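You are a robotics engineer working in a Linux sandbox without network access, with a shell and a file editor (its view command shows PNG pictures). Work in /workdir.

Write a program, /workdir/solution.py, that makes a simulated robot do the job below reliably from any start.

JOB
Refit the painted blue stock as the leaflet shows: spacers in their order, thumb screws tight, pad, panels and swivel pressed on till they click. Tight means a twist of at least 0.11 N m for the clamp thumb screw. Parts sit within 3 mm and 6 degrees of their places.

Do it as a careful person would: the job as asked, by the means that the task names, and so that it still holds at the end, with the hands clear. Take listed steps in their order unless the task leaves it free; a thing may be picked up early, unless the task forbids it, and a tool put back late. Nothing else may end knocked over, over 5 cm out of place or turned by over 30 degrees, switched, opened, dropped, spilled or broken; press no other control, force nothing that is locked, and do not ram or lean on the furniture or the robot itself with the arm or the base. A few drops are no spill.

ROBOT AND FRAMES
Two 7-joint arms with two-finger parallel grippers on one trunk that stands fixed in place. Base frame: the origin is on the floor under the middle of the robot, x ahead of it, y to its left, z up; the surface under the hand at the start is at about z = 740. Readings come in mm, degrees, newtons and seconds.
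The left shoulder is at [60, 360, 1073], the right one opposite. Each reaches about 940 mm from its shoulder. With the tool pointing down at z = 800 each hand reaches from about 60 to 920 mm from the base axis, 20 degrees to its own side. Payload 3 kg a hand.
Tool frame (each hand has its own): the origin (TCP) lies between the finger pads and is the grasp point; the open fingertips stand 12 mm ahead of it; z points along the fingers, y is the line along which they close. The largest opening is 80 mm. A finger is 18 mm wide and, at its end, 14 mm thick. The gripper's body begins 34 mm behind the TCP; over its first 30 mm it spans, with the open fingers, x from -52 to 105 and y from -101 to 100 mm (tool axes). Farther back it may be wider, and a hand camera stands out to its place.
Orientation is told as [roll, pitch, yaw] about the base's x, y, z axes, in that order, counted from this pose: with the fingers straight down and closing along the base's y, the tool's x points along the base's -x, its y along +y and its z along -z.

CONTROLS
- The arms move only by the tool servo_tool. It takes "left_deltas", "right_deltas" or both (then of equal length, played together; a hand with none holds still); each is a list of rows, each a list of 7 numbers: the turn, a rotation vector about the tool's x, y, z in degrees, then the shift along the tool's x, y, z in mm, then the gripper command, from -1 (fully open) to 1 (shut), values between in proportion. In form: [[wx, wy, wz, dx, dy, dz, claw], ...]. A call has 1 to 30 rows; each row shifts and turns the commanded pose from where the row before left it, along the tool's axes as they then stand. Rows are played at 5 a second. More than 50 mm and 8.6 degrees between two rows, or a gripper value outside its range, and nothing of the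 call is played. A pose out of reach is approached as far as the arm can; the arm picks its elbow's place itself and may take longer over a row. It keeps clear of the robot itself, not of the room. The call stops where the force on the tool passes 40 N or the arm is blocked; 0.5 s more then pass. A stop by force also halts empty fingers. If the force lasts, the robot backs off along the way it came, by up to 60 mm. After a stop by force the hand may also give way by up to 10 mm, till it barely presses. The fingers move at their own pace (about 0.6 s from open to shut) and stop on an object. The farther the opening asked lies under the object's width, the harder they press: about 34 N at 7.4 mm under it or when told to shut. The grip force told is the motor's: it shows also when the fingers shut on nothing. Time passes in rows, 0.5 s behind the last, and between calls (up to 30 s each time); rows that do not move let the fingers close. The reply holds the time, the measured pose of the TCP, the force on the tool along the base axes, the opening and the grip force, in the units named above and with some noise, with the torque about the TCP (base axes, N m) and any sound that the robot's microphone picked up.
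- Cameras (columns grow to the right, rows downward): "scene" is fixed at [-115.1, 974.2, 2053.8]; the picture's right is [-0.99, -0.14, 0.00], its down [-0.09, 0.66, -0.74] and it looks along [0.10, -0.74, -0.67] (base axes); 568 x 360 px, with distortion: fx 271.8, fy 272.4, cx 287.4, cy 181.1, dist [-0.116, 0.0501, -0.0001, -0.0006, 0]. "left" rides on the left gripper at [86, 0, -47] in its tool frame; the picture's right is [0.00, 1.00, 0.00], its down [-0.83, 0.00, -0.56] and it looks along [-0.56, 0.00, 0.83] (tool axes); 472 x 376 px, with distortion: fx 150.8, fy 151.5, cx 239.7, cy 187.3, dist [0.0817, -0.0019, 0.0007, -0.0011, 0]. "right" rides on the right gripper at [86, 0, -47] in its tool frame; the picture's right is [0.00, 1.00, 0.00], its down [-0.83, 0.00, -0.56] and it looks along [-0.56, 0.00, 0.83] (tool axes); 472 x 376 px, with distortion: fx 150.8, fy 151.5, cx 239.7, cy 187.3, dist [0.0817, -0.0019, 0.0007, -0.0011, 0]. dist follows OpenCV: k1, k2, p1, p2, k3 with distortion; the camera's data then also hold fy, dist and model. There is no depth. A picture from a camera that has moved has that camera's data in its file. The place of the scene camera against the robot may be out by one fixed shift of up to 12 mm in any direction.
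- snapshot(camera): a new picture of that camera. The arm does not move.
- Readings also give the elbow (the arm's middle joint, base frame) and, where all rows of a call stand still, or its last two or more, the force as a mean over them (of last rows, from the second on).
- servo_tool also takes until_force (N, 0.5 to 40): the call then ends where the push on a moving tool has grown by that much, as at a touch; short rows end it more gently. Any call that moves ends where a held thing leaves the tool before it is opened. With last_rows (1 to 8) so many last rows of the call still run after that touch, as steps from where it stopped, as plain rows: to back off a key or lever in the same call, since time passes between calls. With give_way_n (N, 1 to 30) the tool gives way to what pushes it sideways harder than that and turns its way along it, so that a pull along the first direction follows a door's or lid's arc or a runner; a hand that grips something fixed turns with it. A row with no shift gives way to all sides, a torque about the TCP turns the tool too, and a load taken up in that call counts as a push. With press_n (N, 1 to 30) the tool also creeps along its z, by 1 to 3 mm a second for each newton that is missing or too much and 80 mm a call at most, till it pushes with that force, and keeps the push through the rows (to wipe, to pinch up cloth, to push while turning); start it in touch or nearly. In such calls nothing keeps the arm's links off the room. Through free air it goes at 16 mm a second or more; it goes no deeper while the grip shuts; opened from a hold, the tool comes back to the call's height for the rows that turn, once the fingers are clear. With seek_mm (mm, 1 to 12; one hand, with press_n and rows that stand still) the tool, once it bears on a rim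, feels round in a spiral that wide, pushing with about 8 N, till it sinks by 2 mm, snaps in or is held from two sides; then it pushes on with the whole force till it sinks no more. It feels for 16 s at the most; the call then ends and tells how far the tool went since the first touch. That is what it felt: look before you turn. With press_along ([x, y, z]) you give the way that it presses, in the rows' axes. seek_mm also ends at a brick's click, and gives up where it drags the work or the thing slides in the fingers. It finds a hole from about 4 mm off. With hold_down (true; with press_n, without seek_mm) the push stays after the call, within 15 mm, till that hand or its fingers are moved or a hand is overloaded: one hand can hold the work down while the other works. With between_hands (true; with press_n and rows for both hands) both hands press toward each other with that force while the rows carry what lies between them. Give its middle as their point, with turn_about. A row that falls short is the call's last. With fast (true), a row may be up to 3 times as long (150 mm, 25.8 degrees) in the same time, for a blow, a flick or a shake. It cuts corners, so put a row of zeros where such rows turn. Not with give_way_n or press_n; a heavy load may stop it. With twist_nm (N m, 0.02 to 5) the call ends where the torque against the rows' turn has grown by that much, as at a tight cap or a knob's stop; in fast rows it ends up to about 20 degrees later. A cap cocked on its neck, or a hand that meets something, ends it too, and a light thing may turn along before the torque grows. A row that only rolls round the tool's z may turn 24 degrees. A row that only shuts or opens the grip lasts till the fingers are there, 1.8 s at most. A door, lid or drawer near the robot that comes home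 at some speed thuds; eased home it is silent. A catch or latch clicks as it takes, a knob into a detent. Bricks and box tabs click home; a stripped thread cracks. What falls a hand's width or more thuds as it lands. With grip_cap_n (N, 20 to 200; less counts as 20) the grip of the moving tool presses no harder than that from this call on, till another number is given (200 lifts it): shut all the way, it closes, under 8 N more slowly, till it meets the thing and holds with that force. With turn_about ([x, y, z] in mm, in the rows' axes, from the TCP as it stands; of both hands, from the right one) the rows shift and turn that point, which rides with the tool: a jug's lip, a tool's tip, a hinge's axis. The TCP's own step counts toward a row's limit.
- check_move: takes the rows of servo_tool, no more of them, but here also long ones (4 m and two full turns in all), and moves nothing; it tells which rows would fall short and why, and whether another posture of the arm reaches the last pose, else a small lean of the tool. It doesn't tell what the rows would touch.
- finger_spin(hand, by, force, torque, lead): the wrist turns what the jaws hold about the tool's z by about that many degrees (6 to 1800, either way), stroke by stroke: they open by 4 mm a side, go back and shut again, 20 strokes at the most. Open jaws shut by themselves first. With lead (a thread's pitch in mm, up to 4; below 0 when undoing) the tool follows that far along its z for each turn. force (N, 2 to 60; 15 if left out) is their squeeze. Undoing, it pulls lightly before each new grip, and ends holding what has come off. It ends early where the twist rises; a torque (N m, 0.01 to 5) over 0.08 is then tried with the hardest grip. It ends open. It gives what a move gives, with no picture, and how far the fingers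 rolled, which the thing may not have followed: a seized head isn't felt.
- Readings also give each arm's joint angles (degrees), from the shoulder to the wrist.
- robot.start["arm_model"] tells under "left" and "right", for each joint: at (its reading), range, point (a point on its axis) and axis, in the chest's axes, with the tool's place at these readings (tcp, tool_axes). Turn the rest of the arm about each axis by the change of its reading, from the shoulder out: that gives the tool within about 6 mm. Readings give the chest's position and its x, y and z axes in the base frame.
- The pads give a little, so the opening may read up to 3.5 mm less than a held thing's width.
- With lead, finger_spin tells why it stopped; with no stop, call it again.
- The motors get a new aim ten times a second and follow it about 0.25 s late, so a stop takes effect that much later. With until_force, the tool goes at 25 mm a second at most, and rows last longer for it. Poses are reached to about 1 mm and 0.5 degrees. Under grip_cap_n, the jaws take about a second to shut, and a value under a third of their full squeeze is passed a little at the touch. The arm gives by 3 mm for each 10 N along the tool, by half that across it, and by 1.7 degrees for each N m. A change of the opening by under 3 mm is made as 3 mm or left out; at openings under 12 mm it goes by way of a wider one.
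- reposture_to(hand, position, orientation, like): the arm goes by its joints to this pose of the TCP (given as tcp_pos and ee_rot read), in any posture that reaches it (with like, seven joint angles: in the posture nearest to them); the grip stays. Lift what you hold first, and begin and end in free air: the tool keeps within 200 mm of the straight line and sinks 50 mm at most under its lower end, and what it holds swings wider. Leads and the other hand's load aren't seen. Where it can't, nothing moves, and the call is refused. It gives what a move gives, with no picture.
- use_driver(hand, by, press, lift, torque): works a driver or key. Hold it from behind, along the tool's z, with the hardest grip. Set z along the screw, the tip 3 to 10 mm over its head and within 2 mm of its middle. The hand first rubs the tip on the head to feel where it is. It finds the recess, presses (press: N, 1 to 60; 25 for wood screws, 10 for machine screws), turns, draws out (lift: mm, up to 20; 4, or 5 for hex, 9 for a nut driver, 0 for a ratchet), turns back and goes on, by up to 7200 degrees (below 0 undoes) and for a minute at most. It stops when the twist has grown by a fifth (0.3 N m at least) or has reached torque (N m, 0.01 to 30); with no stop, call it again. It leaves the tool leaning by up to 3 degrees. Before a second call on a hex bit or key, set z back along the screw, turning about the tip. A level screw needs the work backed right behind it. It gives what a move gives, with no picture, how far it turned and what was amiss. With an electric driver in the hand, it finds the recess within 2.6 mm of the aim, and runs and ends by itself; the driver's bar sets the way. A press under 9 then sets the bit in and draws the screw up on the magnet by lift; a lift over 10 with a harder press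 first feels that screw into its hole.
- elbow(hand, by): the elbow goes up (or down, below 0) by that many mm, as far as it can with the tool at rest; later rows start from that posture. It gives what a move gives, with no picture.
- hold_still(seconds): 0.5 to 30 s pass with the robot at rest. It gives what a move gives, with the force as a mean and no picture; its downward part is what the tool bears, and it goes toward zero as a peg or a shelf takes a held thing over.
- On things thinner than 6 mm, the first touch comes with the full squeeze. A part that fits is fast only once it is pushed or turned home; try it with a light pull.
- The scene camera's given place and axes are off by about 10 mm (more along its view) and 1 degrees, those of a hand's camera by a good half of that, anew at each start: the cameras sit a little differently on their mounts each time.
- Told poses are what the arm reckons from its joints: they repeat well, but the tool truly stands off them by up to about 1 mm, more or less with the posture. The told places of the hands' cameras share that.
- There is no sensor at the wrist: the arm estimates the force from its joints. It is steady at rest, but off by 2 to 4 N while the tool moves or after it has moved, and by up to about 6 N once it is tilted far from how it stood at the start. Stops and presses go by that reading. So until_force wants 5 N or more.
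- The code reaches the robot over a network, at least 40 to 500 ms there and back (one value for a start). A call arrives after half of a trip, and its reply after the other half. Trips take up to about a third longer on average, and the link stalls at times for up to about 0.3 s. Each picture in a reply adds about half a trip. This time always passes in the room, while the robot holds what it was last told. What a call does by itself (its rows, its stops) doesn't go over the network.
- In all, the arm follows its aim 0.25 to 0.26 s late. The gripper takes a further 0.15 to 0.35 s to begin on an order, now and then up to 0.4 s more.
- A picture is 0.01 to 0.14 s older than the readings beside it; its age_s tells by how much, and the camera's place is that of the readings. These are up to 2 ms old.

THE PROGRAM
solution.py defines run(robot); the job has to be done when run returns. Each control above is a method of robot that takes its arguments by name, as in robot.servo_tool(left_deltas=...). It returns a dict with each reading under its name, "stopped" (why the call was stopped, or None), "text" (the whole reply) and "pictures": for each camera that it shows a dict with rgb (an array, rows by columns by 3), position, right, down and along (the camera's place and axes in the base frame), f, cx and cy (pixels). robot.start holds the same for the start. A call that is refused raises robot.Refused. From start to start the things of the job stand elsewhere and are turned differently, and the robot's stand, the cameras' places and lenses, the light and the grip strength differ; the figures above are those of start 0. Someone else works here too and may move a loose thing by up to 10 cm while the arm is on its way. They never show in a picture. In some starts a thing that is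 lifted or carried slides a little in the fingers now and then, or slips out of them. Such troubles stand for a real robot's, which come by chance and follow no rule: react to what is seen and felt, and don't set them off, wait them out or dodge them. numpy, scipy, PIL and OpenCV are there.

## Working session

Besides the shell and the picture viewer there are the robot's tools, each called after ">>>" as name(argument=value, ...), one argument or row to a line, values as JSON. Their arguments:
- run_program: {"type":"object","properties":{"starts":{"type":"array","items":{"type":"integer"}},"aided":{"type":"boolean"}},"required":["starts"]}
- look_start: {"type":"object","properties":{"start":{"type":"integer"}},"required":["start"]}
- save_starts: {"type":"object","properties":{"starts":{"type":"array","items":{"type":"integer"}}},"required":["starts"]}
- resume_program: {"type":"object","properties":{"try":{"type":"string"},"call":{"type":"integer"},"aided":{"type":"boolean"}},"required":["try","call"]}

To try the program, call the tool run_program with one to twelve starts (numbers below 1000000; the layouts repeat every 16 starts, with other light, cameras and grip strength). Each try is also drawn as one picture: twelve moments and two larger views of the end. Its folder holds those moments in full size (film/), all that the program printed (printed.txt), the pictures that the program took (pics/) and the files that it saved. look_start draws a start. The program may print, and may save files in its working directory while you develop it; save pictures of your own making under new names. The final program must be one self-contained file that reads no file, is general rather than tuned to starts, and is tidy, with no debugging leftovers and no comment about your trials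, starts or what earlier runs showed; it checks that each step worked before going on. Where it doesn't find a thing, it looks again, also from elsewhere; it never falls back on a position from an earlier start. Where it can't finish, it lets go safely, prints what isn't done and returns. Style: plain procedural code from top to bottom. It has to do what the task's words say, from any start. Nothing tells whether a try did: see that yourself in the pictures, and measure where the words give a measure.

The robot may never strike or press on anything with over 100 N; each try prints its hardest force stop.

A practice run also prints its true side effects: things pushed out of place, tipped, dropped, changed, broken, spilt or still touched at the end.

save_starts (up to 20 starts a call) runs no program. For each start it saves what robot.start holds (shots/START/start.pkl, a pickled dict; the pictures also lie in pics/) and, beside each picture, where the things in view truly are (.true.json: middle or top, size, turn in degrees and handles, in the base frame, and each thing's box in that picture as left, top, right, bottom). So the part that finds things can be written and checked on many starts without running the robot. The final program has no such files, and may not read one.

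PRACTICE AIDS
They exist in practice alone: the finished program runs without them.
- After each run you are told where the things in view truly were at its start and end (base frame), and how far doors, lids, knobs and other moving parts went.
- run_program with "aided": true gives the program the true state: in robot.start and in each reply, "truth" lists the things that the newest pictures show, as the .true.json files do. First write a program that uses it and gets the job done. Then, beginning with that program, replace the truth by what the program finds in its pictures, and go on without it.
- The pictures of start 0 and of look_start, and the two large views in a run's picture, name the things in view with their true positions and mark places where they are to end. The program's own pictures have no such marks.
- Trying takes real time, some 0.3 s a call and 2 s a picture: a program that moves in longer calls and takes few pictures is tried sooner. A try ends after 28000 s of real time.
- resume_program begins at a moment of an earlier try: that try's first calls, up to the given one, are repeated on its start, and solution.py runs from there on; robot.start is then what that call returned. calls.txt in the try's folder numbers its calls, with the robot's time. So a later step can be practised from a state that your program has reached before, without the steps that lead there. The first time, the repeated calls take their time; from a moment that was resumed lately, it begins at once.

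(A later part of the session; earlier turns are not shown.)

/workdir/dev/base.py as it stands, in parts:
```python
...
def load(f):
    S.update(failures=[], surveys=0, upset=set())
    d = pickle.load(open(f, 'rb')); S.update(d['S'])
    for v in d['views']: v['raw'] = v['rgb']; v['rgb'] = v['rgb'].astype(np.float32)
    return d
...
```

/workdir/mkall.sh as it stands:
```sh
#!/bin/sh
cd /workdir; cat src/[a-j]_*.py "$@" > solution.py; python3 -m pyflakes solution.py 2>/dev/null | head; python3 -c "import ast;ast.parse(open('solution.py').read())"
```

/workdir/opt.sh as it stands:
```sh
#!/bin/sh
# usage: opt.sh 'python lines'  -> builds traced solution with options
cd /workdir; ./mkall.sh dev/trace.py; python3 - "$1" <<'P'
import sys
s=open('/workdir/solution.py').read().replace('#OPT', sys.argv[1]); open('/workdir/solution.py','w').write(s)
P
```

```bash
cd /workdir && cat src/h_handle.py src/j_run.py
```

```text
# ---------------------------------------------------------------- handling parts

def approach(hand, name, p, R, jaws):
    """Lowers the fingers beside a loose part, after a last look whether it is still there.

    The pose counts as a failure until the caller strikes it off.
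    """
    S["failures"].append((p, R))
    travel(hand, p, R, jaws)
    if forget_missing([snap(hand)], [name]):
        raise Trouble("the %s has been moved" % name)
    settle(hand, p, R, guard=9, step=5)
    if np.linalg.norm(tool(hand)[0] - p) > 2.5:
        raise Trouble("the fingers did not get down beside the %s" % name)


def pick(hand, name, grasp):
    approach(hand, name, *chain(S["poses"][name], grasp["pose"]), grasp["jaws"])
    width = grip(hand, 0)
    if abs(width - grasp["width"]) > 3.5:
        grip(hand, grasp["jaws"])
        raise Trouble("the %s was not gripped well" % name)
    S["failures"].pop()
    S["held"][hand] = [name, inverse(grasp["pose"]), width, S["poses"].pop(name)]
    if shift(hand, 12 * Z, step=4):
        check_grip(hand)
        raise Trouble("the %s did not come up" % name)


def holding_pose(hand, pose):
    """Where the tool has to be for the held part to be in this pose."""
    return chain(pose, inverse(S["held"][hand][1]))


def let_go(hand, spread=12.0, aside=0 * Z):
    name, held, width = S["held"].pop(hand)[:3]
    S["poses"][name] = chain(tool(hand), held)
    S["jaws"][hand] = width + spread
    shift(hand, 0.0, rest=4)
    if aside.any():
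        shift(hand, aside)
    shift(hand, 25 * Z, step=8)


def touch_down(hand, pose):
    """Brings the held part down until it bears on what it is to lie on in this pose."""
    travel(hand, *holding_pose(hand, pose))
    look_in_hand(hand)
    p, R = holding_pose(hand, pose)
    if settle(hand, p + 15 * Z, R, guard=9, step=5):
        check_grip(hand)
        raise Trouble("something is in the way of the %s" % S["held"][hand][0])
    feel(hand, -21 * Z)
    check_grip(hand)


def rearrange(hand, name, away=0.0):
    """Carries a part to a free place from which it can go straight to its seat, or else nudges it so that it can
    be gripped. One that has fallen over goes by way of the other hand. Returns whether any of this could be done."""
    if has_fallen(name, S["poses"][name]):
        park(hand)
        stroke, plan = None, rescue(hand, name)
    else:
        stroke = levelling_stroke(hand, name)
        plan = None if stroke else relocation(hand, name, away)
    if plan:
        carry(hand, name, *plan)
        return True
    return nudge(hand, name, stroke or pushing_stroke(hand, name))


def nudge(hand, name, stroke):
    """Does a planned stroke, if there is one. Returns whether there was."""
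    if not stroke:
        return False
    start, by, after = stroke
    approach(hand, name, *start, 0)
    S["failures"].pop()
    short = np.linalg.norm(by) - feel(hand, by, 7, 4)
    S["poses"][name] = after[0] - short * unit(by) * vec(1, 1, 0), after[1]
    shift(hand, -4 * unit(by) if by[2] == 0 else 4 * Z, step=2)
    shift(hand, 30 * Z, step=10)
    return True


def push_clear(hand, name):
    """Pushes a stray part that the fingers have missed twice to a roomier place. Returns whether it did."""
    missed = sum(np.linalg.norm(p - S["poses"][name][0]) < 45 for p, _ in S["failures"])
    stroke = missed > 1 and "home" not in PARTS[name] and pushing_stroke(hand, name)
    if stroke:
        S["failures"].clear()
    return nudge(hand, name, stroke)


def set_aside(name, away=0.0):
    hand = hand_for(name)
    take_over(hand)
    locate(hand, name)
    if not rearrange(hand, name, away):
        raise Trouble("there is no way to move the %s" % name)


def carry(hand, name, grasp, place):
    pick(hand, name, grasp.get("given", grasp))
    if "given" in grasp:
        pass_on(hand, grasp, place)
        hand = other(hand)
    if name == "swivel":
        return drop_in(hand, name)
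    touch_down(hand, place)
    let_go(hand)


def pass_on(giver, grasp, place):
    """The other hand comes in from its side and grips the part that the giver holds up; the giver then leaves."""
    taker, name = other(giver), S["held"][giver][0]
    travel(giver, *holding_pose(giver, grasp["meeting"]))
    shift(giver, 0.0, rest=1)
    check_grip(giver)
    p, R = chain(chain(tool(giver), S["held"][giver][1]), grasp["pose"])
    travel(taker, p - 60 * R[:, 2] + 150 * SIDE[taker] * Y, R, grasp["jaws"])
    missed = move(taker, p - 60 * R[:, 2], step=15) or settle(taker, p, guard=9, step=5) or abs(grip(taker, 0) - grasp["width"]) > 3.5
    if missed:
        S["failures"].append(chain(S["held"][giver][3], grasp["given"]["pose"]))
    else:
        del S["held"][giver]
        S["held"][taker] = [name, inverse(grasp["pose"]), opening(taker), place]
    hand, jaws = (taker, grasp["jaws"]) if missed else (giver, grasp["given"]["jaws"])
    grip(hand, jaws)
    shift(hand, -60 * tool(hand)[1][:, 2], step=8)
    shift(hand, 150 * SIDE[hand] * Y)
    park(hand)
    if missed:
        raise Trouble("the %s was not passed on" % name)


def clear_zones(name):
    """Moves other parts, the small ones first, out of the zones where the hands have yet to work."""
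    for stray in loose()[::-1] * 3:
        pose = S["poses"][stray]
        points = on_bench(at(pose, PARTS[stray]["hull"]))[:, :2]
        inside = [((points > zone.min(0)[:2]) & (points < zone.max(0)[:2])).all(1).any() for zone in zones_to_keep(stray)]
        if stray != name and not on_stock(stray, pose) and any(inside):
            set_aside(stray)


def make_room(hand, name):
    """Moves a part's nearest loose neighbour away, or else pushes the part as far as can be done.

    Returns whether either could be done.
    """
    distance, stray = min(((np.linalg.norm(S["poses"][stray][0] - S["poses"][name][0]), stray)
                           for stray in loose() if stray != name and "home" not in PARTS[stray]), default=(math.inf, None))
    if distance < 140 and stray not in S["stuck"]:
        S["stuck"].add(stray)
        set_aside(stray, 120.0)
        S["stuck"].remove(stray)
        take_over(hand)
        return True
    return nudge(hand, name, pushing_stroke(hand, name, last_resort=True))


def fetch(hand, name):
    """Takes up a part in a grip that suits its seat; where there is none, it or its neighbour is moved first."""
    for _ in range(8):
        locate(hand, name)
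        if push_clear(hand, name):
            continue
        grasp = direct_grasp(hand, name)
        if grasp:
            return pick(hand, name, grasp)
        if not (rearrange(hand, name) or make_room(hand, name)):
            break
    raise Trouble("the %s cannot be gripped for its seat" % name)


def withdraw():
    """After a mishap: notes where a part has dropped, lays back what is still held and takes the hands up."""
    for hand in HANDS:
        take_pose_as_aim(hand)
    for hand in HANDS:
        if hand in S["held"] and abs(opening(hand) - S["held"][hand][2]) > 3:
            name, held, _, origin = S["held"].pop(hand)
            p, R = chain(tool(hand), held)
            drop = 0.0 if on_stock(name, (p, R)) else clearance(height_map(), (p, R), PARTS[name]["hull"])
            S["poses"][name] = origin if np.linalg.norm((p - origin[0])[:2]) < 10 else (p - max(drop, 0) * Z, R)
            S["upset"].add(name)
        if hand in S["held"]:
            try:
                park(other(hand))
                touch_down(hand, S["held"][hand][3])
            except Trouble:
                feel(hand, -70 * Z, step=3)
            let_go(hand)
        shift(hand, max(0.0, 865 - tool(hand)[0][2]) * Z, step=10)


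# ---------------------------------------------------------------- the job

ORDER = (*SPACERS, "recoil pad", "cheek rest", *SCREWS, "rubber panel", "carbon panel", "swivel")
SLIDING = (*SPACERS, "cheek rest")


def recover(name):
    """Looks how a part lies after a mishap, and sets it upright if it has fallen over."""
    for _ in range(6):
        hand = hand_for(name)
        take_over(hand)
        locate(hand, name)
        if not has_fallen(name, S["poses"][name]):
            return S["upset"].remove(name)
        if not rearrange(hand, name):
            break
    raise Trouble("the %s cannot be set upright" % name)


def bring(hand, name):
    if name == "recoil pad":
        return bring_pad(hand, name)
    fetch(hand, name)
    if name in SPACERS:
        slide_in(hand, on_the_stock(ROD_MIDDLE, ROD_TIPS - 4, 0), S["stock"][1][:, 1], 22, 0.5)
    elif name == "cheek rest":
        slide_in(hand, on_the_stock(COMB - 63.3, PARTS[name]["seat"][1], 0), S["stock"][1][:, 0], 35, 4.0)
    else:
        drop_in(hand, name)


def drive_home(hand, name):
    """Pushes, presses or turns a part home. Returns False if one that is to latch or come tight has not."""
    if name in SCREWS:
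        return tighten(hand, name)
    push = {"plate": push_plate, "cheek": push_cheek_rest}.get(PARTS[name]["kind"], press_on_top)
    if name in SLIDING or not S["latched"]:
        push(hand, name)
    return name in SLIDING or S["latched"]


def is_home(hand, name):
    """Looks whether a part sits in its seat.

    The blue cheek rest does not stand out against the blue stock, so it counts where it was felt.
    """
    felt = S["poses"][name]
    views = look_at_seat(hand, name)
    S["poses"][name] = felt if name == "cheek rest" else seat(name)
    if name != "cheek rest" and not measure(name, views):
        raise Trouble("the %s is not in its seat" % name)
    return np.abs(at(inverse(seat(name)), S["poses"][name][0])).max() < (2.5 if name in SLIDING else 4)


def refit(name):
    """Tries to bring one part home. Returns whether it is."""
    surveyed = S["stale"] or name not in S["poses"]
    if surveyed:
        survey()
    if name not in S["poses"]:
        raise Trouble("the %s is nowhere to be seen" % name)
    for part in loose():
        if part in S["upset"] and not (part == "cheek rest" and on_stock(part, S["poses"][part])):
            recover(part)
    begun = on_stock(name, S["poses"][name])
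    if not begun and PARTS[name]["kind"] in ("plate", "cheek"):
        clear_zones(name)
    hand = hand_for(name)
    take_over(hand)
    views = look_at_seat(hand, name)
    if not surveyed and forget_missing(views, loose()):
        raise Trouble("a part has been moved")
    if not begun:
        S["latched"] = False
        bring(hand, name)
    fast = drive_home(hand, name)
    return is_home(hand, name) and fast


def prepare():
    find_stock()
    for hand in HANDS[::-1]:
        calibrate(hand)
    S["poses"] = {name: home(name) for name in PARTS if "home" in PARTS[name]}
    return True


def secure_screws():
    """Takes thumb screws off the very edge of the board, from which the least jolt would roll them."""
    if S["stale"]:
        survey()
    for name in sorted((name for name in SCREWS if name in S["poses"]), key=lambda name: S["poses"][name][0][0]):
        if S["poses"][name][0][2] > BOARD + 7 and from_the_edge(S["poses"][name][0]) < 12:
            hand = hand_for(name)
            take_over(hand)
            locate(hand, name)
            plan = relocation(hand, name, 0.0)
            if plan:
                carry(hand, name, *plan)
    return True


def stand_clear():
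    park("right")
    travel("left", bench(vec(10, -30, 1000))[0], upright(), 80)
    return True


def persist(job, *names, tries=10):
    """Runs a step until it reports success, clearing up after each mishap. Returns whether it did."""
    for _ in range(tries):
        try:
            if job(*names):
                return True
        except Exception as trouble:
            print("trying again:", trouble)
            withdraw()
            S["upset"].update(names)
            S["stale"] = "slipped" not in str(trouble)
    return False


def run(robot):
    S.update(robot=robot, reply=robot.start, command={}, aim={}, jaws={}, mount={}, white={}, held={}, poses={},
             done=set(), upset=set(), stuck=set(), failures=[], surveys=0, stale=True)
    for hand in HANDS:
        S["jaws"][hand], S["mount"][hand], S["white"][hand] = 80, np.zeros(6), vec(136, 125, 110)
        take_pose_as_aim(hand)
    if persist(prepare, tries=3):
        persist(secure_screws, tries=3)
        for name in ORDER:
            S["latched"] = False
            if not persist(refit, name):
                break
            S["done"].add(name)
        persist(stand_clear, tries=2)
    left = [name for name in ORDER if name not in S["done"]]
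    print("not done: " + ", ".join(left) if left else "done")
```

```bash
cd /workdir && cat lg.sh fl.sh; ls runs | tail -30; grep -n -i -B12 -A6 "not gripped well" runs/078_start63/log.txt | cut -c1-220 | head -60
```

```text
#!/bin/sh
d=$(ls -d /workdir/runs/*start$1/ | tail -1); cut -c1-${2:-200} ${d}log.txt
#!/bin/sh
# filtered log
./lg.sh $1 ${2:-170} | grep -v "score -\?0.[01]\|SHORT\|  far " | uniq -f2
076_start60
077_start53
078_start61
078_start62
078_start63
078_start64
078_start65
078_start66
078_start67
078_start68
078_start69
078_start70
078_start71
078_start72
079_start66
080_start66
081_start73
081_start74
081_start75
081_start76
081_start77
081_start78
081_start79
081_start80
081_start81
081_start82
081_start83
081_start84
082_start75
083_start83
120- 631   897       fingers rolled: 710.0
121- 631   897       STOP the twist at the wrist rose to the torque asked for
122- 644   968    stock [  0.8   1.9 785.2] yaw 0.2 err [-0.3  1.3  0.2] yaw 0.0
123- 644   968    fit first thumb screw score 0.53 at [-25.3 -34.  820.4] yaw -2.1 tilt 2.9 | err [-0.9  0.4 -0.1] true yaw 172.0 tilt 0 pics [92]
124- 644   968   home first thumb screw
125- 644   968 PART second thumb screw real 473
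126- 656   978    stock [  0.5   1.7 784.7] yaw 0.2 err [-0.6  1.1 -0.3] yaw 0.0
127- 670   990    fit second thumb screw score 0.39 at [-117.8  268.5  766.5] yaw 124.6 tilt 88.2 | err [0.4 1.6 0.1] true yaw -15.0 tilt 90 pics [98]
128- 670   990    fit second thumb screw score 0.39 at [-117.8  268.5  766.7] yaw 160.8 tilt 88.0 | err [0.4 1.6 0.2] true yaw -15.0 tilt 90 pics [98]
129- 671   990   carry second thumb screw to [-80.  245.  766.5] yaw -45
130- 671   990   pick left second thumb screw cost 22.3 lean [-20.6   5.3] yaw -14 at [19.4  0.   4. ] cant 0
131- 675  1022     shut on 0.0 miss [1.4 1.1 4.4] F [-2.6  6.3 11.4] J [-27.6, 22.1, 21.9, 140.0, 24.2, 29.1, -43.5]
132: 676  1024 TROUBLE <run_path>.Trouble: the second thumb screw was not gripped well ['f', 'refit', 'bring', 'fetch', 'rearrange', 'f', 'carry', 'f', 'pick']
133- 677  1026       SHORT left [-1.1 -0.7 -4.8] at [508.4 365.4 860.2] [-21.0, -0.2, -14.6] J [-28.5, 10.3, 22.9, 141.6, 25.4, 39.0, -41.6] F [-1.4  2.4  0.7]
134- 678  1027 PART second thumb screw real 574
135- 678  1027   survey
136- 707  1053    leaflet [186. -92.   0.] 6.1 score 0.61
137- 707  1053   recover second thumb screw
138- 721  1069    fit second thumb screw score 0.25 at [-120.   260.2  767.3] yaw 99.7 tilt 69.2 | err [0.6 1.  0.8] true yaw -72.0 tilt 66 pics [109]
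```

```bash
cd /workdir && cat dev/trace.py | head -150
```

```text
import pickle, time, traceback
np.set_printoptions(suppress=True, precision=1, linewidth=220)
DBG = dict(n=0, truth=[], t0=time.time(), calls=0)
LOG = open('log.txt', 'a')
def log(*a):
    print('%4d %5.0f' % (DBG['calls'], S['reply']['time_s']), *a, file=LOG); LOG.flush()
KEY = {'white spacer': 'white butt', 'grey spacer': 'grey butt', 'orange spacer': 'orange butt', 'recoil pad': 'recoil', 'cheek rest': 'cheek', SCREWS[0]: 'screw', SCREWS[1]: 'screw', 'carbon panel': 'carbon', 'rubber panel': 'rubber', 'swivel': 'swivel'}
def true_of(key, near):
    T = [t for t in DBG['truth'] if key in t['name']]
    return min(T, key=lambda t: np.linalg.norm(t['centre'] - near)) if T else None
def versus(name, pose):
    P = PARTS[name]['points']; c = at(pose, (P.min(0) + P.max(0)) / 2); t = true_of(KEY[name], c)
    s = 'at %s yaw %.1f tilt %.1f' % (on_bench(pose[0]), heading(pose[1][:, 0]), np.degrees(np.arccos(np.clip(pose[1][2, 2], -1, 1))))
    return s + (' | err %s true yaw %s tilt %s' % (c - t['centre'], t['yaw'], t['tilt']) if t else '')
class Counting:
    def __init__(s, r): s.r = r; s.start = r.start; s.Refused = r.Refused
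    def __getattr__(s, n):
        def f(**k):
            if n == 'servo_tool' and SLIP and len(k) == 1 and not DBG.get('busy'):
                key = list(k)[0]; hand = key[:-7]; rows = k[key]
                if hand in S['held'] and np.abs(np.array(rows)[:, 3:6]).sum() > 20:
                    name = S['held'][hand][0]; rng = DBG.setdefault('rng', np.random.default_rng(int(abs(s.start['left_tcp_pos'][0]) * 10) + SLIP[0]))
                    left = DBG.setdefault('slip', {}).setdefault(name, [int(rng.integers(1, 9)) if rng.random() < SLIP[1] else 10000])
                    if 0 <= left[0] < len(rows):
                        i = left[0]; left[0] = -1; DBG['busy'] = True
                        loose_ = 1 - (opening(hand) + 5) / 40
                        new = rows[:max(i - 1, 0)] + [r[:6] + [loose_] for r in (rows[max(i - 1, 0):] + [[0.0] * 6] * 4)[:4]]
                        f(**{key: new[-30:]}); r = f(**{key: [[0.0] * 6 + [1.0]] * 4}); DBG['busy'] = False
                        log('  INJECTED SLIP', name, 'near', on_bench(r[hand + '_tcp_pos']))
                        return dict(r, stopped='a held thing left the tool')
                    if left[0] >= 0: left[0] -= len(rows)
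            DBG['calls'] += 1; r = getattr(s.r, n)(**k)
            if r.get('truth') is not None and n == 'snapshot':
                t = r['truth']; DBG['truth'] = t['things'] if isinstance(t, dict) else t
            if SPY and n == 'servo_tool' and SPY[0] <= DBG['calls'] <= SPY[1]:
                q = s.r.snapshot(camera=SPY[2]); t = q['truth']; t = t['things'] if isinstance(t, dict) else t
                log('        spy', on_bench(r[SPY[2] + '_tcp_pos']), r[SPY[2] + '_ee_rot'], r[SPY[2] + '_grip_width'], r[SPY[2] + '_ft_force'], [(x['name'][:6], on_bench(x['centre']), x['yaw'], x['tilt']) for x in t if any(k in x['name'] for k in SPY[3:])])
            if SPY and DBG['calls'] > SPY[1]: raise SystemExit
            if n not in ('snapshot', 'check_move'):
                for l in r['text'].split('\n'):
                    if l.startswith(('heard', 'fingers rolled')): log('     ', l)
                if r['stopped'] and 'changed by' not in r['stopped']: log('      STOP', r['stopped'][:150])
            elif n == 'check_move' and not r['text'].startswith('every'): DBG.get('last') != r['text'][:60] and not DBG.update(last=r['text'][:60]) and log('      unreachable', r['text'][r['text'].find('fall short') + 10:][:110].replace('\n', ' '))
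            return r
        return f
def wrapf(fn, after=None, before=None):
    orig = globals()[fn]
    def f(*a, **k):
        if before: before(*a, **k)
        r = orig(*a, **k)
        if after: after(r, *a, **k)
        return r
    globals()[fn] = f
def state(): return {k: v for k, v in S.items() if k != 'robot'}
def snap_after(v, hand):
    DBG['n'] += 1; v['id'] = DBG['n']
def bf(r, name, guesses, views):
    near = np.linalg.norm(eye(views[0])[0] - r[0][0]) < 200 and len(views) <= 3
    if near or r[1] > 0.1: log('   fit' if near else '   far', name, 'score %.2f' % r[1], versus(name, r[0]), 'pics', [v.get('id') for v in views][:1])
    if near: pickle.dump(dict(name=name, guesses=guesses, views=[slim(v) for v in views], S=state(), result=r, truth=DBG['truth']), open('fit%03d.pkl' % views[0]['id'], 'wb'))
def slim(v): return dict(v, maps={}, rgb=np.round(v['rgb']).astype(np.uint8))
def stock_after(r, *a):
    t = true_of('butt stock', S['stock'][0])
    log('   stock', on_bench(S['stock'][0]), 'yaw %.1f' % heading(S['stock'][1][:, 0]), ('err %s yaw %s' % (S['stock'][0] - t['centre'], t['yaw'] + 90)) if t else '')
def inhand_before(hand): DBG['h0'] = S['held'][hand][1]
def inhand_after(r, hand):
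    name, held = S['held'][hand][:2]
    if PARTS[name]['kind'] == 'plate': return
    log('   inhand', name, 'shift', held[0] - DBG['h0'][0], 'turn', angle_of(held[1] @ DBG['h0'][1].T), 'w', opening(hand), versus(name, chain(tool(hand), held)), 'pic', DBG['n'])
    pickle.dump(dict(name=name, views=[slim(DBG['view'])], before=DBG['h0'], S=state(), result=held, truth=DBG['truth']), open('hand%03d.pkl' % DBG['n'], 'wb'))
def gdesc(g, pose): 
    R = chain(pose, g['pose'])[1]
    return 'cost %.1f lean %s yaw %.0f at %s cant %s' % (g['cost'], lean_and_yaw(R)[0][:2], lean_and_yaw(R)[1], g['pose'][0], g.get('cant'))
wrapf('snap', lambda v, h: (snap_after(v, h), DBG.update(view=v)))
wrapf('best_fit', bf)
wrapf('refit_stock', stock_after)
wrapf('calibrate', lambda r, h: (log('calibrated', h, S['mount'][h], S['white'][h]), stock_after(r)))
wrapf('look_in_hand', inhand_after, inhand_before)
wrapf('spot_leaflet', lambda r, v: (log('   leaflet', on_bench(r[0][0]), '%.1f score %.2f' % (heading(r[0][1][:, 0]), r[1])), pickle.dump(dict(views=[slim(x) for x in v], S=state()), open('survey%03d.pkl' % DBG['n'], 'wb'))))
wrapf('pick', lambda r, h, n, g: log('   picked w', opening(h)), lambda h, n, g: log('  pick', h, n, gdesc(g, S['poses'][n])))
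wrapf('carry', None, lambda h, n, g, p: log('  carry', n, 'to', on_bench(p[0]), 'yaw %.0f' % heading(p[1][:, 1])))
wrapf('nudge', None, lambda h, n, s: s and log('  nudge', n, 'from', on_bench(s[0][0]), lean_and_yaw(s[0][1]), 'by', s[1]))
wrapf('feel', lambda r, h, by, *a, **k: log('     feel', h, by, 'went %.1f' % r, 'at', on_bench(tool(h)[0]), 'F', force(h), 'stop' if S['reply']['stopped'] else ''))
wrapf('press', lambda r, h, w, n, **k: log('     press', h, n, 'at', on_bench(tool(h)[0]), 'F', force(h)))
wrapf('creep_both', lambda r, l, rr, *a: log('     creep', l, 'L', on_bench(tool('left')[0]), force('left'), 'R', on_bench(tool('right')[0]), force('right')))
wrapf('pinch', lambda r, p: log('     pinched L', on_bench(tool('left')[0]), force('left'), 'R', on_bench(tool('right')[0]), force('right')))
wrapf('forget_missing', lambda r, v, n: r and log('   MISSING', [x for x in n if x not in S['poses']]))
def checkpoint(name):
    DBG['tries'] = DBG.get('tries', []) + [name]
    if DBG['tries'].count(name) > MAXTRY: raise SystemExit
    log('PART', name, 'real %.0f' % (time.time() - DBG['t0']))
    pickle.dump(state(), open('state%04d.pkl' % DBG['calls'], 'wb'))
wrapf('refit', lambda r, n: log('  home' if r else '  NOT HOME', n), checkpoint)
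wrapf('withdraw', None, lambda: log('TROUBLE', traceback.format_exc().strip().split('\n')[-1], [f.name for f in traceback.extract_tb(__import__('sys').exc_info()[2])][1:]))
def move_after(r, hand, p, *a, **k):
    miss = tool(hand)[0] - np.asarray(p, float)
    if not r and np.linalg.norm(miss) > 2.5 and k.get('step', 45) != 0.5: log('      SHORT', hand, miss, 'at', tool(hand)[0], S['reply'][hand + '_ee_rot'], 'J', S['reply'][hand + '_joint angles'], 'F', force(hand))
wrapf('move', move_after)
wrapf('grip', lambda r, h, j: j == 0 and log('    shut on', r, 'miss', tool(h)[0] - S['aim'][h][0], 'F', force(h), 'J', S['reply'][h + '_joint angles']))
wrapf('survey', None, lambda: log('  survey'))
_run = run
RESUME = None
SPY = EXP = None
MAXTRY = 4
UPSET = set()
SLIP = None
wrapf('recover', None, lambda n: log('  recover', n))
wrapf('pass_on', lambda r, *a: log('  passed', S['reply']['left_joint angles'], S['reply']['right_joint angles']), lambda h, g, p: log('  pass_on', h, 'taker at', g['pose'][0], 'z', g['pose'][1][:, 2], 'to', on_bench(p[0])))
def spy(hand, *keys):
    q = S['robot'].snapshot(camera=hand); r = S['reply']
    log('        spy', [(x['name'][:6], on_bench(x['centre']).tolist().__repr__() and np.round(on_bench(x['centre']), 1).tolist(), x['yaw'], x['tilt']) for x in DBG['truth'] if any(k in x['name'] for k in keys)])
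#OPT
def run(robot):
    global prepare, ORDER, RESUME
    if isinstance(RESUME, list):
        RESUME = ['/workdir/runs/%s.pkl' % r for r in RESUME]
        RESUME = min(RESUME, key=lambda f: abs((lambda d: d.get('S', d))(pickle.load(open(f, 'rb')))['reply']['time_s'] - robot.start['time_s']))
    if RESUME:
        st = pickle.load(open(RESUME, 'rb')); DBG['calls'] = int(RESUME[-8:-4]) if 'state' in RESUME else 0
        if 'S' in st:
            st['S']['poses'][st['name']] = st['result'][0]; st = st['S']
        if EXP:
            S.update(st, robot=Counting(robot)); return EXP()
        def prepare():
            S.update(st); S.setdefault('failures', []); S.setdefault('stale', False); S.setdefault('stuck', set()); S.setdefault('upset', set()); S.setdefault('latched', False); S['upset'] |= UPSET; return True
        ORDER = [n for n in ORDER if n not in st['done']]
        if 'left_tcp_pos' not in robot.start: robot.start.update(st['reply'])
    _run(Counting(robot))
    log('END real %.0f' % (time.time() - DBG['t0']))
    S['robot'].snapshot(camera='left'); st = true_of('butt stock', S['stock'][0])
    if st:
        for n in ORDER:
            P = PARTS[n]['points']; R = turn((st['yaw'] + 90) * Z); want = np.array(st['centre']) + R @ (vec(*PARTS[n]['seat']) + (P.min(0) + P.max(0)) / 2)
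            t = true_of(KEY[n], want)
            if t: log('FINAL', n, t['centre'] - want, 'yaw', t['yaw'] - st['yaw'], 'tilt', t['tilt'])
```

```bash
cd /workdir && cat > dev/st1.py <<'E'
import glob,re,sys,collections
import numpy as np
rows=[]
for f in sorted(glob.glob('runs/0[5-9]*_start*/log.txt')):
    L=open(f).read().split('\n'); tilt=None
    for i,l in enumerate(L):
        m=re.search(r'fit .*thumb screw score.* tilt ([\d.]+) \|',l)
        if m: tilt=float(m[1])
        m=re.search(r'pick (\w+) .*thumb screw cost ([\d.]+) lean \[(.*?)\] yaw (\S+) at \[(.*?)\]',l)
        if m:
            a=np.array(m[5].split(),float)
            res=[x for x in L[i+1:i+6] if 'shut on' in x or 'TROUBLE' in x]
            w=re.search(r'shut on ([\d.]+)',res[0]) if res else None
            kind='faces' if np.hypot(a[0],a[1])>12 and abs(a[2])<1 else 'canted' if np.hypot(a[0],a[1])>12 else 'rim'
            rows.append((kind,f[5:16],tilt,m[3],a,w and float(w[1])))
c=collections.Counter((r[0], 'lvl' if r[2]>80 else 'tilt' if r[2]>40 else 'up', r[5] is not None and r[5]>5) for r in rows)
for k in sorted(c): print(k,c[k])
for r in rows:
    if r[0]!='rim': print(r)
E
python3 dev/st1.py | cut -c1-140 | head -70
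```

```text
('canted', 'lvl', False) 9
('canted', 'lvl', True) 12
('canted', 'tilt', False) 7
('canted', 'tilt', True) 7
('faces', 'lvl', False) 8
('faces', 'lvl', True) 12
('faces', 'tilt', False) 1
('rim', 'lvl', False) 36
('rim', 'lvl', True) 63
('rim', 'tilt', False) 37
('rim', 'tilt', True) 63
('canted', '050_start10', 89.1, '-19.7   9.8', array([19.4,  0. ,  4. ]), None)
('faces', '050_start8/', 91.1, ' 7.4 -1.8', array([19.3, -2.5,  0. ]), None)
('canted', '050_start9/', 76.6, ' 18.4 -20.5', array([19.4,  0. ,  4. ]), None)
('faces', '050_start9/', 82.4, '-0.1 -1. ', array([19.5,  0. ,  0. ]), None)
('faces', '051_start11', 70.7, ' 5.8 -5. ', array([19.3,  2.5,  0. ]), None)
('faces', '051_start12', 90.1, '-0.3 -0.2', array([19.5,  0. ,  0. ]), None)
('canted', '051_start15', 88.8, '-20.9   5.4', array([19.4,  0. ,  4. ]), None)
('canted', '051_start3/', 69.7, '-15.1  -2.6', array([18.8,  5. ,  3.8]), None)
('canted', '052_start3/', 78.7, '-22.6  -3.6', array([18.1,  7.5,  3.4]), None)
('canted', '052_start3/', 80.2, '-22.5   2. ', array([18.1,  7.5,  3.4]), None)
('canted', '053_start19', 113.2, '-22.6  -1.9', array([18.1,  7.5,  3.4]), None)
('faces', '053_start26', 89.7, ' 0.2 -0.1', array([19.5,  0. ,  0. ]), None)
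('canted', '054_start17', 67.9, '-0.6 -0.6', array([19.4,  0. ,  4. ]), None)
('faces', '057_start23', 89.7, ' 0.2 -0.1', array([19.5,  0. ,  0. ]), None)
('canted', '057_start24', 90.8, '  5.2 -23.7', array([19.3, -2.5,  4. ]), None)
('canted', '057_start25', 93.0, ' 16.6 -20.1', array([19.4,  0. ,  4. ]), None)
('faces', '057_start25', 89.9, '-0.5 -3.7', array([19.5,  0. ,  0. ]), None)
('faces', '057_start27', 89.5, ' 6.2 -4.2', array([19.3,  2.5,  0. ]), None)
('canted', '057_start33', 67.5, '-0.3 -0.3', array([19.4,  0. ,  4. ]), None)
('canted', '057_start35', 62.2, '-22.6  -1.4', array([18.1,  7.5,  3.4]), None)
('faces', '057_start35', 89.7, '-37.1   5.4', array([15.5, 11.9,  0. ]), None)
('faces', '060_start40', 90.1, '-0.  -0.2', array([19.5,  0. ,  0. ]), 10.6)
('canted', '060_start41', 93.5, ' 16.5 -20.7', array([19.4,  0. ,  4. ]), 11.3)
('canted', '060_start44', 89.9, '-19.2 -12.3', array([19.4,  0. ,  4. ]), 10.5)
('canted', '060_start44', 90.4, '-19.8 -12.5', array([19.4,  0. ,  4. ]), 10.9)
('canted', '060_start47', 88.7, '-21.1   5.2', array([19.4,  0. ,  4. ]), 10.6)
('faces', '069_start50', 165.1, ' -0.3 -29.3', array([18. ,  7.5,  0. ]), 11.2)
('faces', '076_start55', 89.6, ' 0.4 -0.2', array([19.5,  0. ,  0. ]), 10.9)
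('faces', '076_start56', 91.3, '22.2 -4.1', array([18. , -7.5,  0. ]), 11.0)
('canted', '076_start57', 117.8, ' 16.3 -19.9', array([19.4,  0. ,  4. ]), 10.8)
('canted', '076_start58', 89.8, '-20.    9.4', array([19.4,  0. ,  4. ]), 11.6)
('faces', '076_start59', 89.6, '-0.2 -0.4', array([19.5,  0. ,  0. ]), 10.7)
('faces', '076_start59', 89.0, '12.5 -8.4', array([18.8,  5. ,  0. ]), 10.7)
('canted', '076_start59', 67.3, '0.1 0. ', array([19.4,  0. ,  4. ]), 0.0)
('canted', '076_start59', 67.2, '-3.7 14.5', array([18.8, -5. ,  3.8]), 10.9)
('faces', '076_start60', 89.8, ' 6.9 -2.9', array([19.3,  2.5,  0. ]), 10.8)
('canted', '076_start60', 89.5, '-18.3 -12.4', array([19.4,  0. ,  4. ]), 11.6)
('canted', '078_start63', 88.0, '-20.6   5.3', array([19.4,  0. ,  4. ]), 0.0)
('canted', '078_start63', 69.2, '-4.5  1.1', array([19.4,  0. ,  4. ]), 10.8)
('canted', '078_start65', 67.5, '-0.3 -0.3', array([19.4,  0. ,  4. ]), 10.8)
('faces', '078_start66', 89.9, '-0.1 -0.1', array([19.5,  0. ,  0. ]), 11.0)
('canted', '078_start67', 65.8, '-15.    1.5', array([18.8,  5. ,  3.8]), 10.9)
('faces', '078_start71', 88.6, ' 1.3 -0.6', array([19.5,  0. ,  0. ]), 11.2)
('faces', '078_start72', 91.9, '22.2 -3.8', array([18. , -7.5,  0. ]), 11.0)
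('canted', '080_start66', 89.6, '22.8 -6.8', array([19.3,  2.5,  4. ]), 10.7)
('canted', '081_start73', 92.9, ' 15.7 -19.3', array([19.4,  0. ,  4. ]), 11.0)
('faces', '081_start73', 87.7, '0.3 2.5', array([19.5,  0. ,  0. ]), 10.8)
('canted', '081_start74', 88.8, '-19.4   9.9', array([19.4,  0. ,  4. ]), 0.0)
('canted', '081_start74', 97.7, '21.9 -2.9', array([19.3,  2.5,  4. ]), 11.4)
('faces', '081_start75', 89.9, '-0.  -0.1', array([19.5,  0. ,  0. ]), 10.9)
('canted', '081_start76', 90.6, '-19.9 -12.7', array([19.4,  0. ,  4. ]), 12.1)
('canted', '081_start79', 88.4, '-20.7   5.3', array([19.4,  0. ,  4. ]), 0.0)
('canted', '081_start79', 68.0, '-1.4  0.5', array([19.4,  0. ,  4. ]), 10.8)
('canted', '081_start81', 67.4, '-0.3 -0.3', array([19.4,  0. ,  4. ]), 11.7)
('canted', '081_start83', 67.3, '-15.    0.2', array([18.8,  5. ,  3.8]), 10.7)
('canted', '081_start84', 90.6, '-13.9  19.1', array([19.4,  0. ,  4. ]), 11.1)
```

```bash
cd /workdir && cat > dev/st2.py <<'E'
import glob,re,sys,collections
import numpy as np
np.set_printoptions(suppress=True,precision=1,linewidth=200)
D=collections.defaultdict(list)
for r in sys.argv[1:]:
  for f in sorted(glob.glob('runs/%s_start*/log.txt'%r)):
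    for m in re.finditer(r'FINAL (.*?) \[(.*?)\] yaw (\S+) tilt (\S+)',open(f).read()):
        D[m[1]].append([*map(float,m[2].split()),float(m[3]),float(m[4])])
for k,v in D.items():
    v=np.array(v); v=v[np.abs(v[:,:3]).max(1)<10]; print('%-20s'%k,len(v),'mean',v[:,:3].mean(0),'min',v[:,:3].min(0),'max',v[:,:3].max(0),'tilt max',v[:,4].max())
E
python3 dev/st2.py 078 081; grep -h -A14 "PART cheek" runs/081_start7[3-5]/log.txt | grep -v "fit\|far" | cut -c1-170 | head -10;  grep -h "feel right\|feel left" runs/081_start73/log.txt | cut -c1-150| sed -n 12,40p
```

```text
white spacer         24 mean [ 0.  -0.2 -1. ] min [-1.8 -0.5 -1. ] max [ 1.2  0.5 -1. ] tilt max 90.0
grey spacer          23 mean [-0.1 -0.3 -1. ] min [-1.7 -0.5 -1. ] max [ 1.5  0.5 -1. ] tilt max 90.0
orange spacer        23 mean [ 0.2 -0.3 -1. ] min [-1.5 -0.6 -1. ] max [ 2.2  0.5 -1. ] tilt max 90.0
recoil pad           23 mean [ 0.  -0.5  0. ] min [-2.2 -0.6  0. ] max [ 1.3 -0.5  0. ] tilt max 90.0
cheek rest           23 mean [-1.4  0.1  0. ] min [-2.4 -1.2  0. ] max [-0.1  0.8  0. ] tilt max 1.0
first thumb screw    23 mean [-0.4  0.  -0.2] min [-0.7 -0.5 -0.2] max [ 0.3  1.  -0.2] tilt max 0.0
second thumb screw   23 mean [-0.2  0.  -0.2] min [-1.3 -0.5 -0.2] max [ 0.7  1.  -0.2] tilt max 0.0
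rubber panel         23 mean [-0.2 -0.  -0.1] min [-1.  -1.  -0.1] max [ 1.3  0.5 -0.1] tilt max 0.0
carbon panel         23 mean [-0.3 -0.2  0.4] min [-0.5 -1.1  0.4] max [0.5 0.3 0.4] tilt max 0.0
swivel               23 mean [-0.2  0.5 -1.2] min [-1.8 -0.1 -1.2] max [ 1.8  0.9 -1.2] tilt max 0.0
 649   811 PART cheek rest real 633
 661   819    stock [  1.    1.9 784.3] yaw 0.2 err [ 0.7 -0.2 -0.7] yaw 0.0
 674   828   pick right cheek rest cost 7.0 lean [ 0.2 -2.7] yaw 91 at [0.8 0.  4. ] cant 0
 683   839     shut on 30.8 miss [ 0.  -0.1  0.3] F [-0.4  1.8  0.5] J [16.6, 35.0, 15.8, 120.7, -24.9, 24.5, -39.1]
 684   840    picked w 30.8
 687   842    inhand cheek rest shift [-1.1 -0.4  2. ] turn [-0.2 -0.7  0.5] w 30.8 at [-113.6  -71.3  833.4] yaw -0.1 tilt 0.9 | err [-0.4  0.5 -2.8] true yaw -90.0 tilt
 693   852      feel right [ -0.  -0. -21.] went 16.4 at [-113.2  -73.3  775.7] F [-0.6  0.1  2.1] stop
 694   853      press right 12 at [-112.9  -73.4  774.8] F [-2.6 -1.9 10.5]
 698   859      feel right [11.5  0.  -0.1] went 11.4 at [-99.5 -74.  788.5] F [-1.5  0.1  0.7] 
 699   861      feel right [35.   0.1 -0.2] went 18.2 at [-81.3 -73.7 788.7] F [-2.7 -0.6 -1. ] stop
 343   401      feel right [ 0.  11.5  0. ] went 10.4 at [   1.8 -200.4  805.1] F [ 0.1 -2.3  1.4] 
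 344   402      feel right [ 0.  22.   0.1] went 0.1 at [   2.2 -200.3  805.2] F [ 0.2 -2.1  1.1] stop
 352   416      feel right [ 0.  34.5  0.1] went 25.3 at [   3.1 -201.   795.1] F [-0.8 -0.2 -1.6] stop
 405   467      feel right [ -0.  -0. -21.] went 14.5 at [   2.6 -224.4  791.1] F [-1.  -0.8 -0.1] stop
 625   781      feel right [ 0.  21.2  0.1] went 10.3 at [   2.5 -228.6  794.3] F [ 0.3 -1.6 -0.1] stop
 630   790      feel left [ -0.  -0. -12.] went 6.7 at [ -4.6  19.3 816.7] F [ 0.1  0.7 -2.2] stop
 693   852      feel right [ -0.  -0. -21.] went 16.4 at [-113.2  -73.3  775.7] F [-0.6  0.1  2.1] stop
 698   859      feel right [11.5  0.  -0.1] went 11.4 at [-99.5 -74.  788.5] F [-1.5  0.1  0.7] 
 699   861      feel right [35.   0.1 -0.2] went 18.2 at [-81.3 -73.7 788.7] F [-2.7 -0.6 -1. ] stop
 708   876      feel right [45.6  0.2 -0.2] went 13.1 at [-106.6  -72.2  770.6] F [-2.2  0.7 -1.5] stop
 710   880      feel right [44.8  0.2 -0.2] went 12.1 at [-94.5 -72.8 773.7] F [-1.5 -0.1 -1.4] stop
 712   883      feel right [30.9  0.1 -0.1] went 3.5 at [-94.  -72.2 771.4] F [-1.9 -1.3 -1.3] stop
 714   886      feel right [31.7  0.1 -0.1] went 9.2 at [-84.8 -72.9 775.3] F [-1.7 -1.3 -1. ] stop
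 770   962      feel left [ -0.  -0. -21.] went 14.8 at [-162.    44.8  773.7] F [ 1.2 -1.1 -1. ] stop
 799  1002      feel left [ -0.   -0.  -13.5] went 10.3 at [-29.1 -35.6 831.6] F [0.6 0.6 1.9] stop
 870  1254      feel left [ -0.  -0. -21.] went 13.7 at [  6.1 300.3 786.4] F [ 2.5  0.8 -2.1] stop
 905  1296      feel left [ -0.   -0.  -13.5] went 9.3 at [ -26.7 -112.9  829.3] F [ 2.   1.8 -1.1] stop
 975  1534      feel left [ -0.   -0.  -13.5] went 9.9 at [ 25.6  89.8 820.9] F [1.5 0.8 2.1] 
 980  1543      feel left [ -0.  -0. -16.] went 9.8 at [ 25.7  98.9 830. ] F [ 1.5  0.  -1.8] stop
1036  1596      feel left [ -0.   -0.  -13.5] went 10.4 at [ 22.9 -78.9 821.5] F [ 2.   1.6 -2.8] stop
1046  1610      feel left [ -0.  -0. -16.] went 9.7 at [ 23.1 -48.3 827.1] F [ 1.9  0.9 -3.5] stop
1100  1664      feel left [ -0.   -0.  -13.5] went 11.4 at [  30.  -145.   819.2] F [1.7 0.8 0.3] 
```

```bash
cd /workdir && ls start0/pics shots | head -20; ls shots/0 shots/0/pics 2>/dev/null; python3 -c "
import json,glob
f=glob.glob('shots/0/pics/*scene*.true.json')[0]
d=json.load(open(f)); print(type(d), d.keys() if isinstance(d,dict) else len(d))
for t in (d['things'] if isinstance(d,dict) else d): print(str(t)[:260])
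" | head -30; ls runs/081_start73 | grep -v "pkl" | head; sed -n 706,722p runs/081_start73/calls.txt | cut -c1-150
```

```text
shots:
0
1
10
11
12
13
14
15
2
3
4
5
6
7
8
9

start0/pics:
000_left.json
shots/0:
pics
start.pkl

shots/0/pics:
000_left.json
000_left.png
000_left.true.json
000_right.json
000_right.png
000_right.true.json
000_scene.json
000_scene.png
000_scene.true.json
<class 'dict'> dict_keys(['time_s', 'things'])
{'name': 'white butt spacer', 'centre': [685.0, -314.0, 771.0], 'size': [135.0, 39.0, 8.0], 'yaw': 0.0, 'tilt': 90, 'foot_top_z': [752.0, 791.0]}
{'name': 'grey butt spacer', 'centre': [685.0, -209.0, 771.0], 'size': [135.0, 39.0, 8.0], 'yaw': 0.0, 'tilt': 90, 'foot_top_z': [752.0, 791.0], 'box': [189, 196, 204, 201]}
{'name': 'orange butt spacer', 'centre': [685.0, -262.0, 771.0], 'size': [135.0, 39.0, 8.0], 'yaw': 0.0, 'tilt': 90, 'foot_top_z': [752.0, 791.0], 'box': [187, 190, 206, 196]}
{'name': 'blue cheek rest', 'centre': [513.0, -399.0, 771.0], 'size': [120.0, 79.0, 38.0], 'yaw': 156.0, 'tilt': 0, 'foot_top_z': [752.0, 790.0]}
{'name': 'black recoil pad', 'centre': [685.0, -368.0, 771.0], 'size': [135.0, 39.0, 26.0], 'yaw': 0.0, 'tilt': 90, 'foot_top_z': [752.0, 791.0]}
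{'name': 'clamp thumb screw', 'centre': [567.0, 453.0, 765.0], 'size': [27.0, 27.0, 37.0], 'yaw': 56.0, 'tilt': 90, 'foot_top_z': [752.0, 779.0], 'box': [165, 290, 173, 297]}
{'name': 'clamp thumb screw', 'centre': [528.0, 129.0, 765.0], 'size': [27.0, 27.0, 37.0], 'yaw': -60.0, 'tilt': 90, 'foot_top_z': [752.0, 779.0]}
{'name': 'carbon side panel', 'centre': [745.0, 370.0, 764.0], 'size': [110.0, 32.0, 17.0], 'yaw': 167.0, 'tilt': 6, 'foot_top_z': [750.0, 778.0], 'box': [135, 269, 153, 280]}
{'name': 'rubber grip panel', 'centre': [584.0, 346.0, 763.0], 'size': [38.0, 58.0, 20.0], 'yaw': 107.0, 'tilt': 25, 'foot_top_z': [744.0, 781.0], 'box': [168, 271, 180, 278]}
{'name': 'push button swivel', 'centre': [519.0, 295.0, 784.0], 'size': [38.0, 14.0, 41.0], 'yaw': 0.0, 'tilt': 0, 'foot_top_z': [764.0, 805.0]}
{'name': 'blue butt stock', 'centre': [676.0, 92.0, 785.0], 'size': [335.0, 138.0, 38.0], 'yaw': -90.0, 'tilt': 0, 'foot_top_z': [766.0, 804.0], 'box': [155, 208, 198, 260]}
{'name': 'beige work board', 'centre': [630.0, 20.0, 764.0], 'size': [860.0, 310.0, 48.0], 'yaw': -90.0, 'tilt': 0, 'foot_top_z': [740.0, 788.0], 'box': [129, 181, 220, 299]}
calls.txt
film
film.png
log.txt
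pics
printed.txt
solution.py
706 873.2 s servo_tool
707 874.0 s servo_tool
708 876.2 s servo_tool
709 877.6 s servo_tool
710 879.8 s servo_tool
711 881.4 s servo_tool
712 882.8 s servo_tool
713 884.2 s servo_tool
714 885.9 s servo_tool
715 887.1 s servo_tool
716 888.3 s servo_tool
717 889.7 s servo_tool
718 890.6 s check_move
719 891.5 s servo_tool
720 893.7 s servo_tool
721 894.7 s servo_tool
722 894.8 s snapshot
```

```bash
cd /workdir && ./opt.sh "MAXTRY=10"
```

```text
(no output)
```

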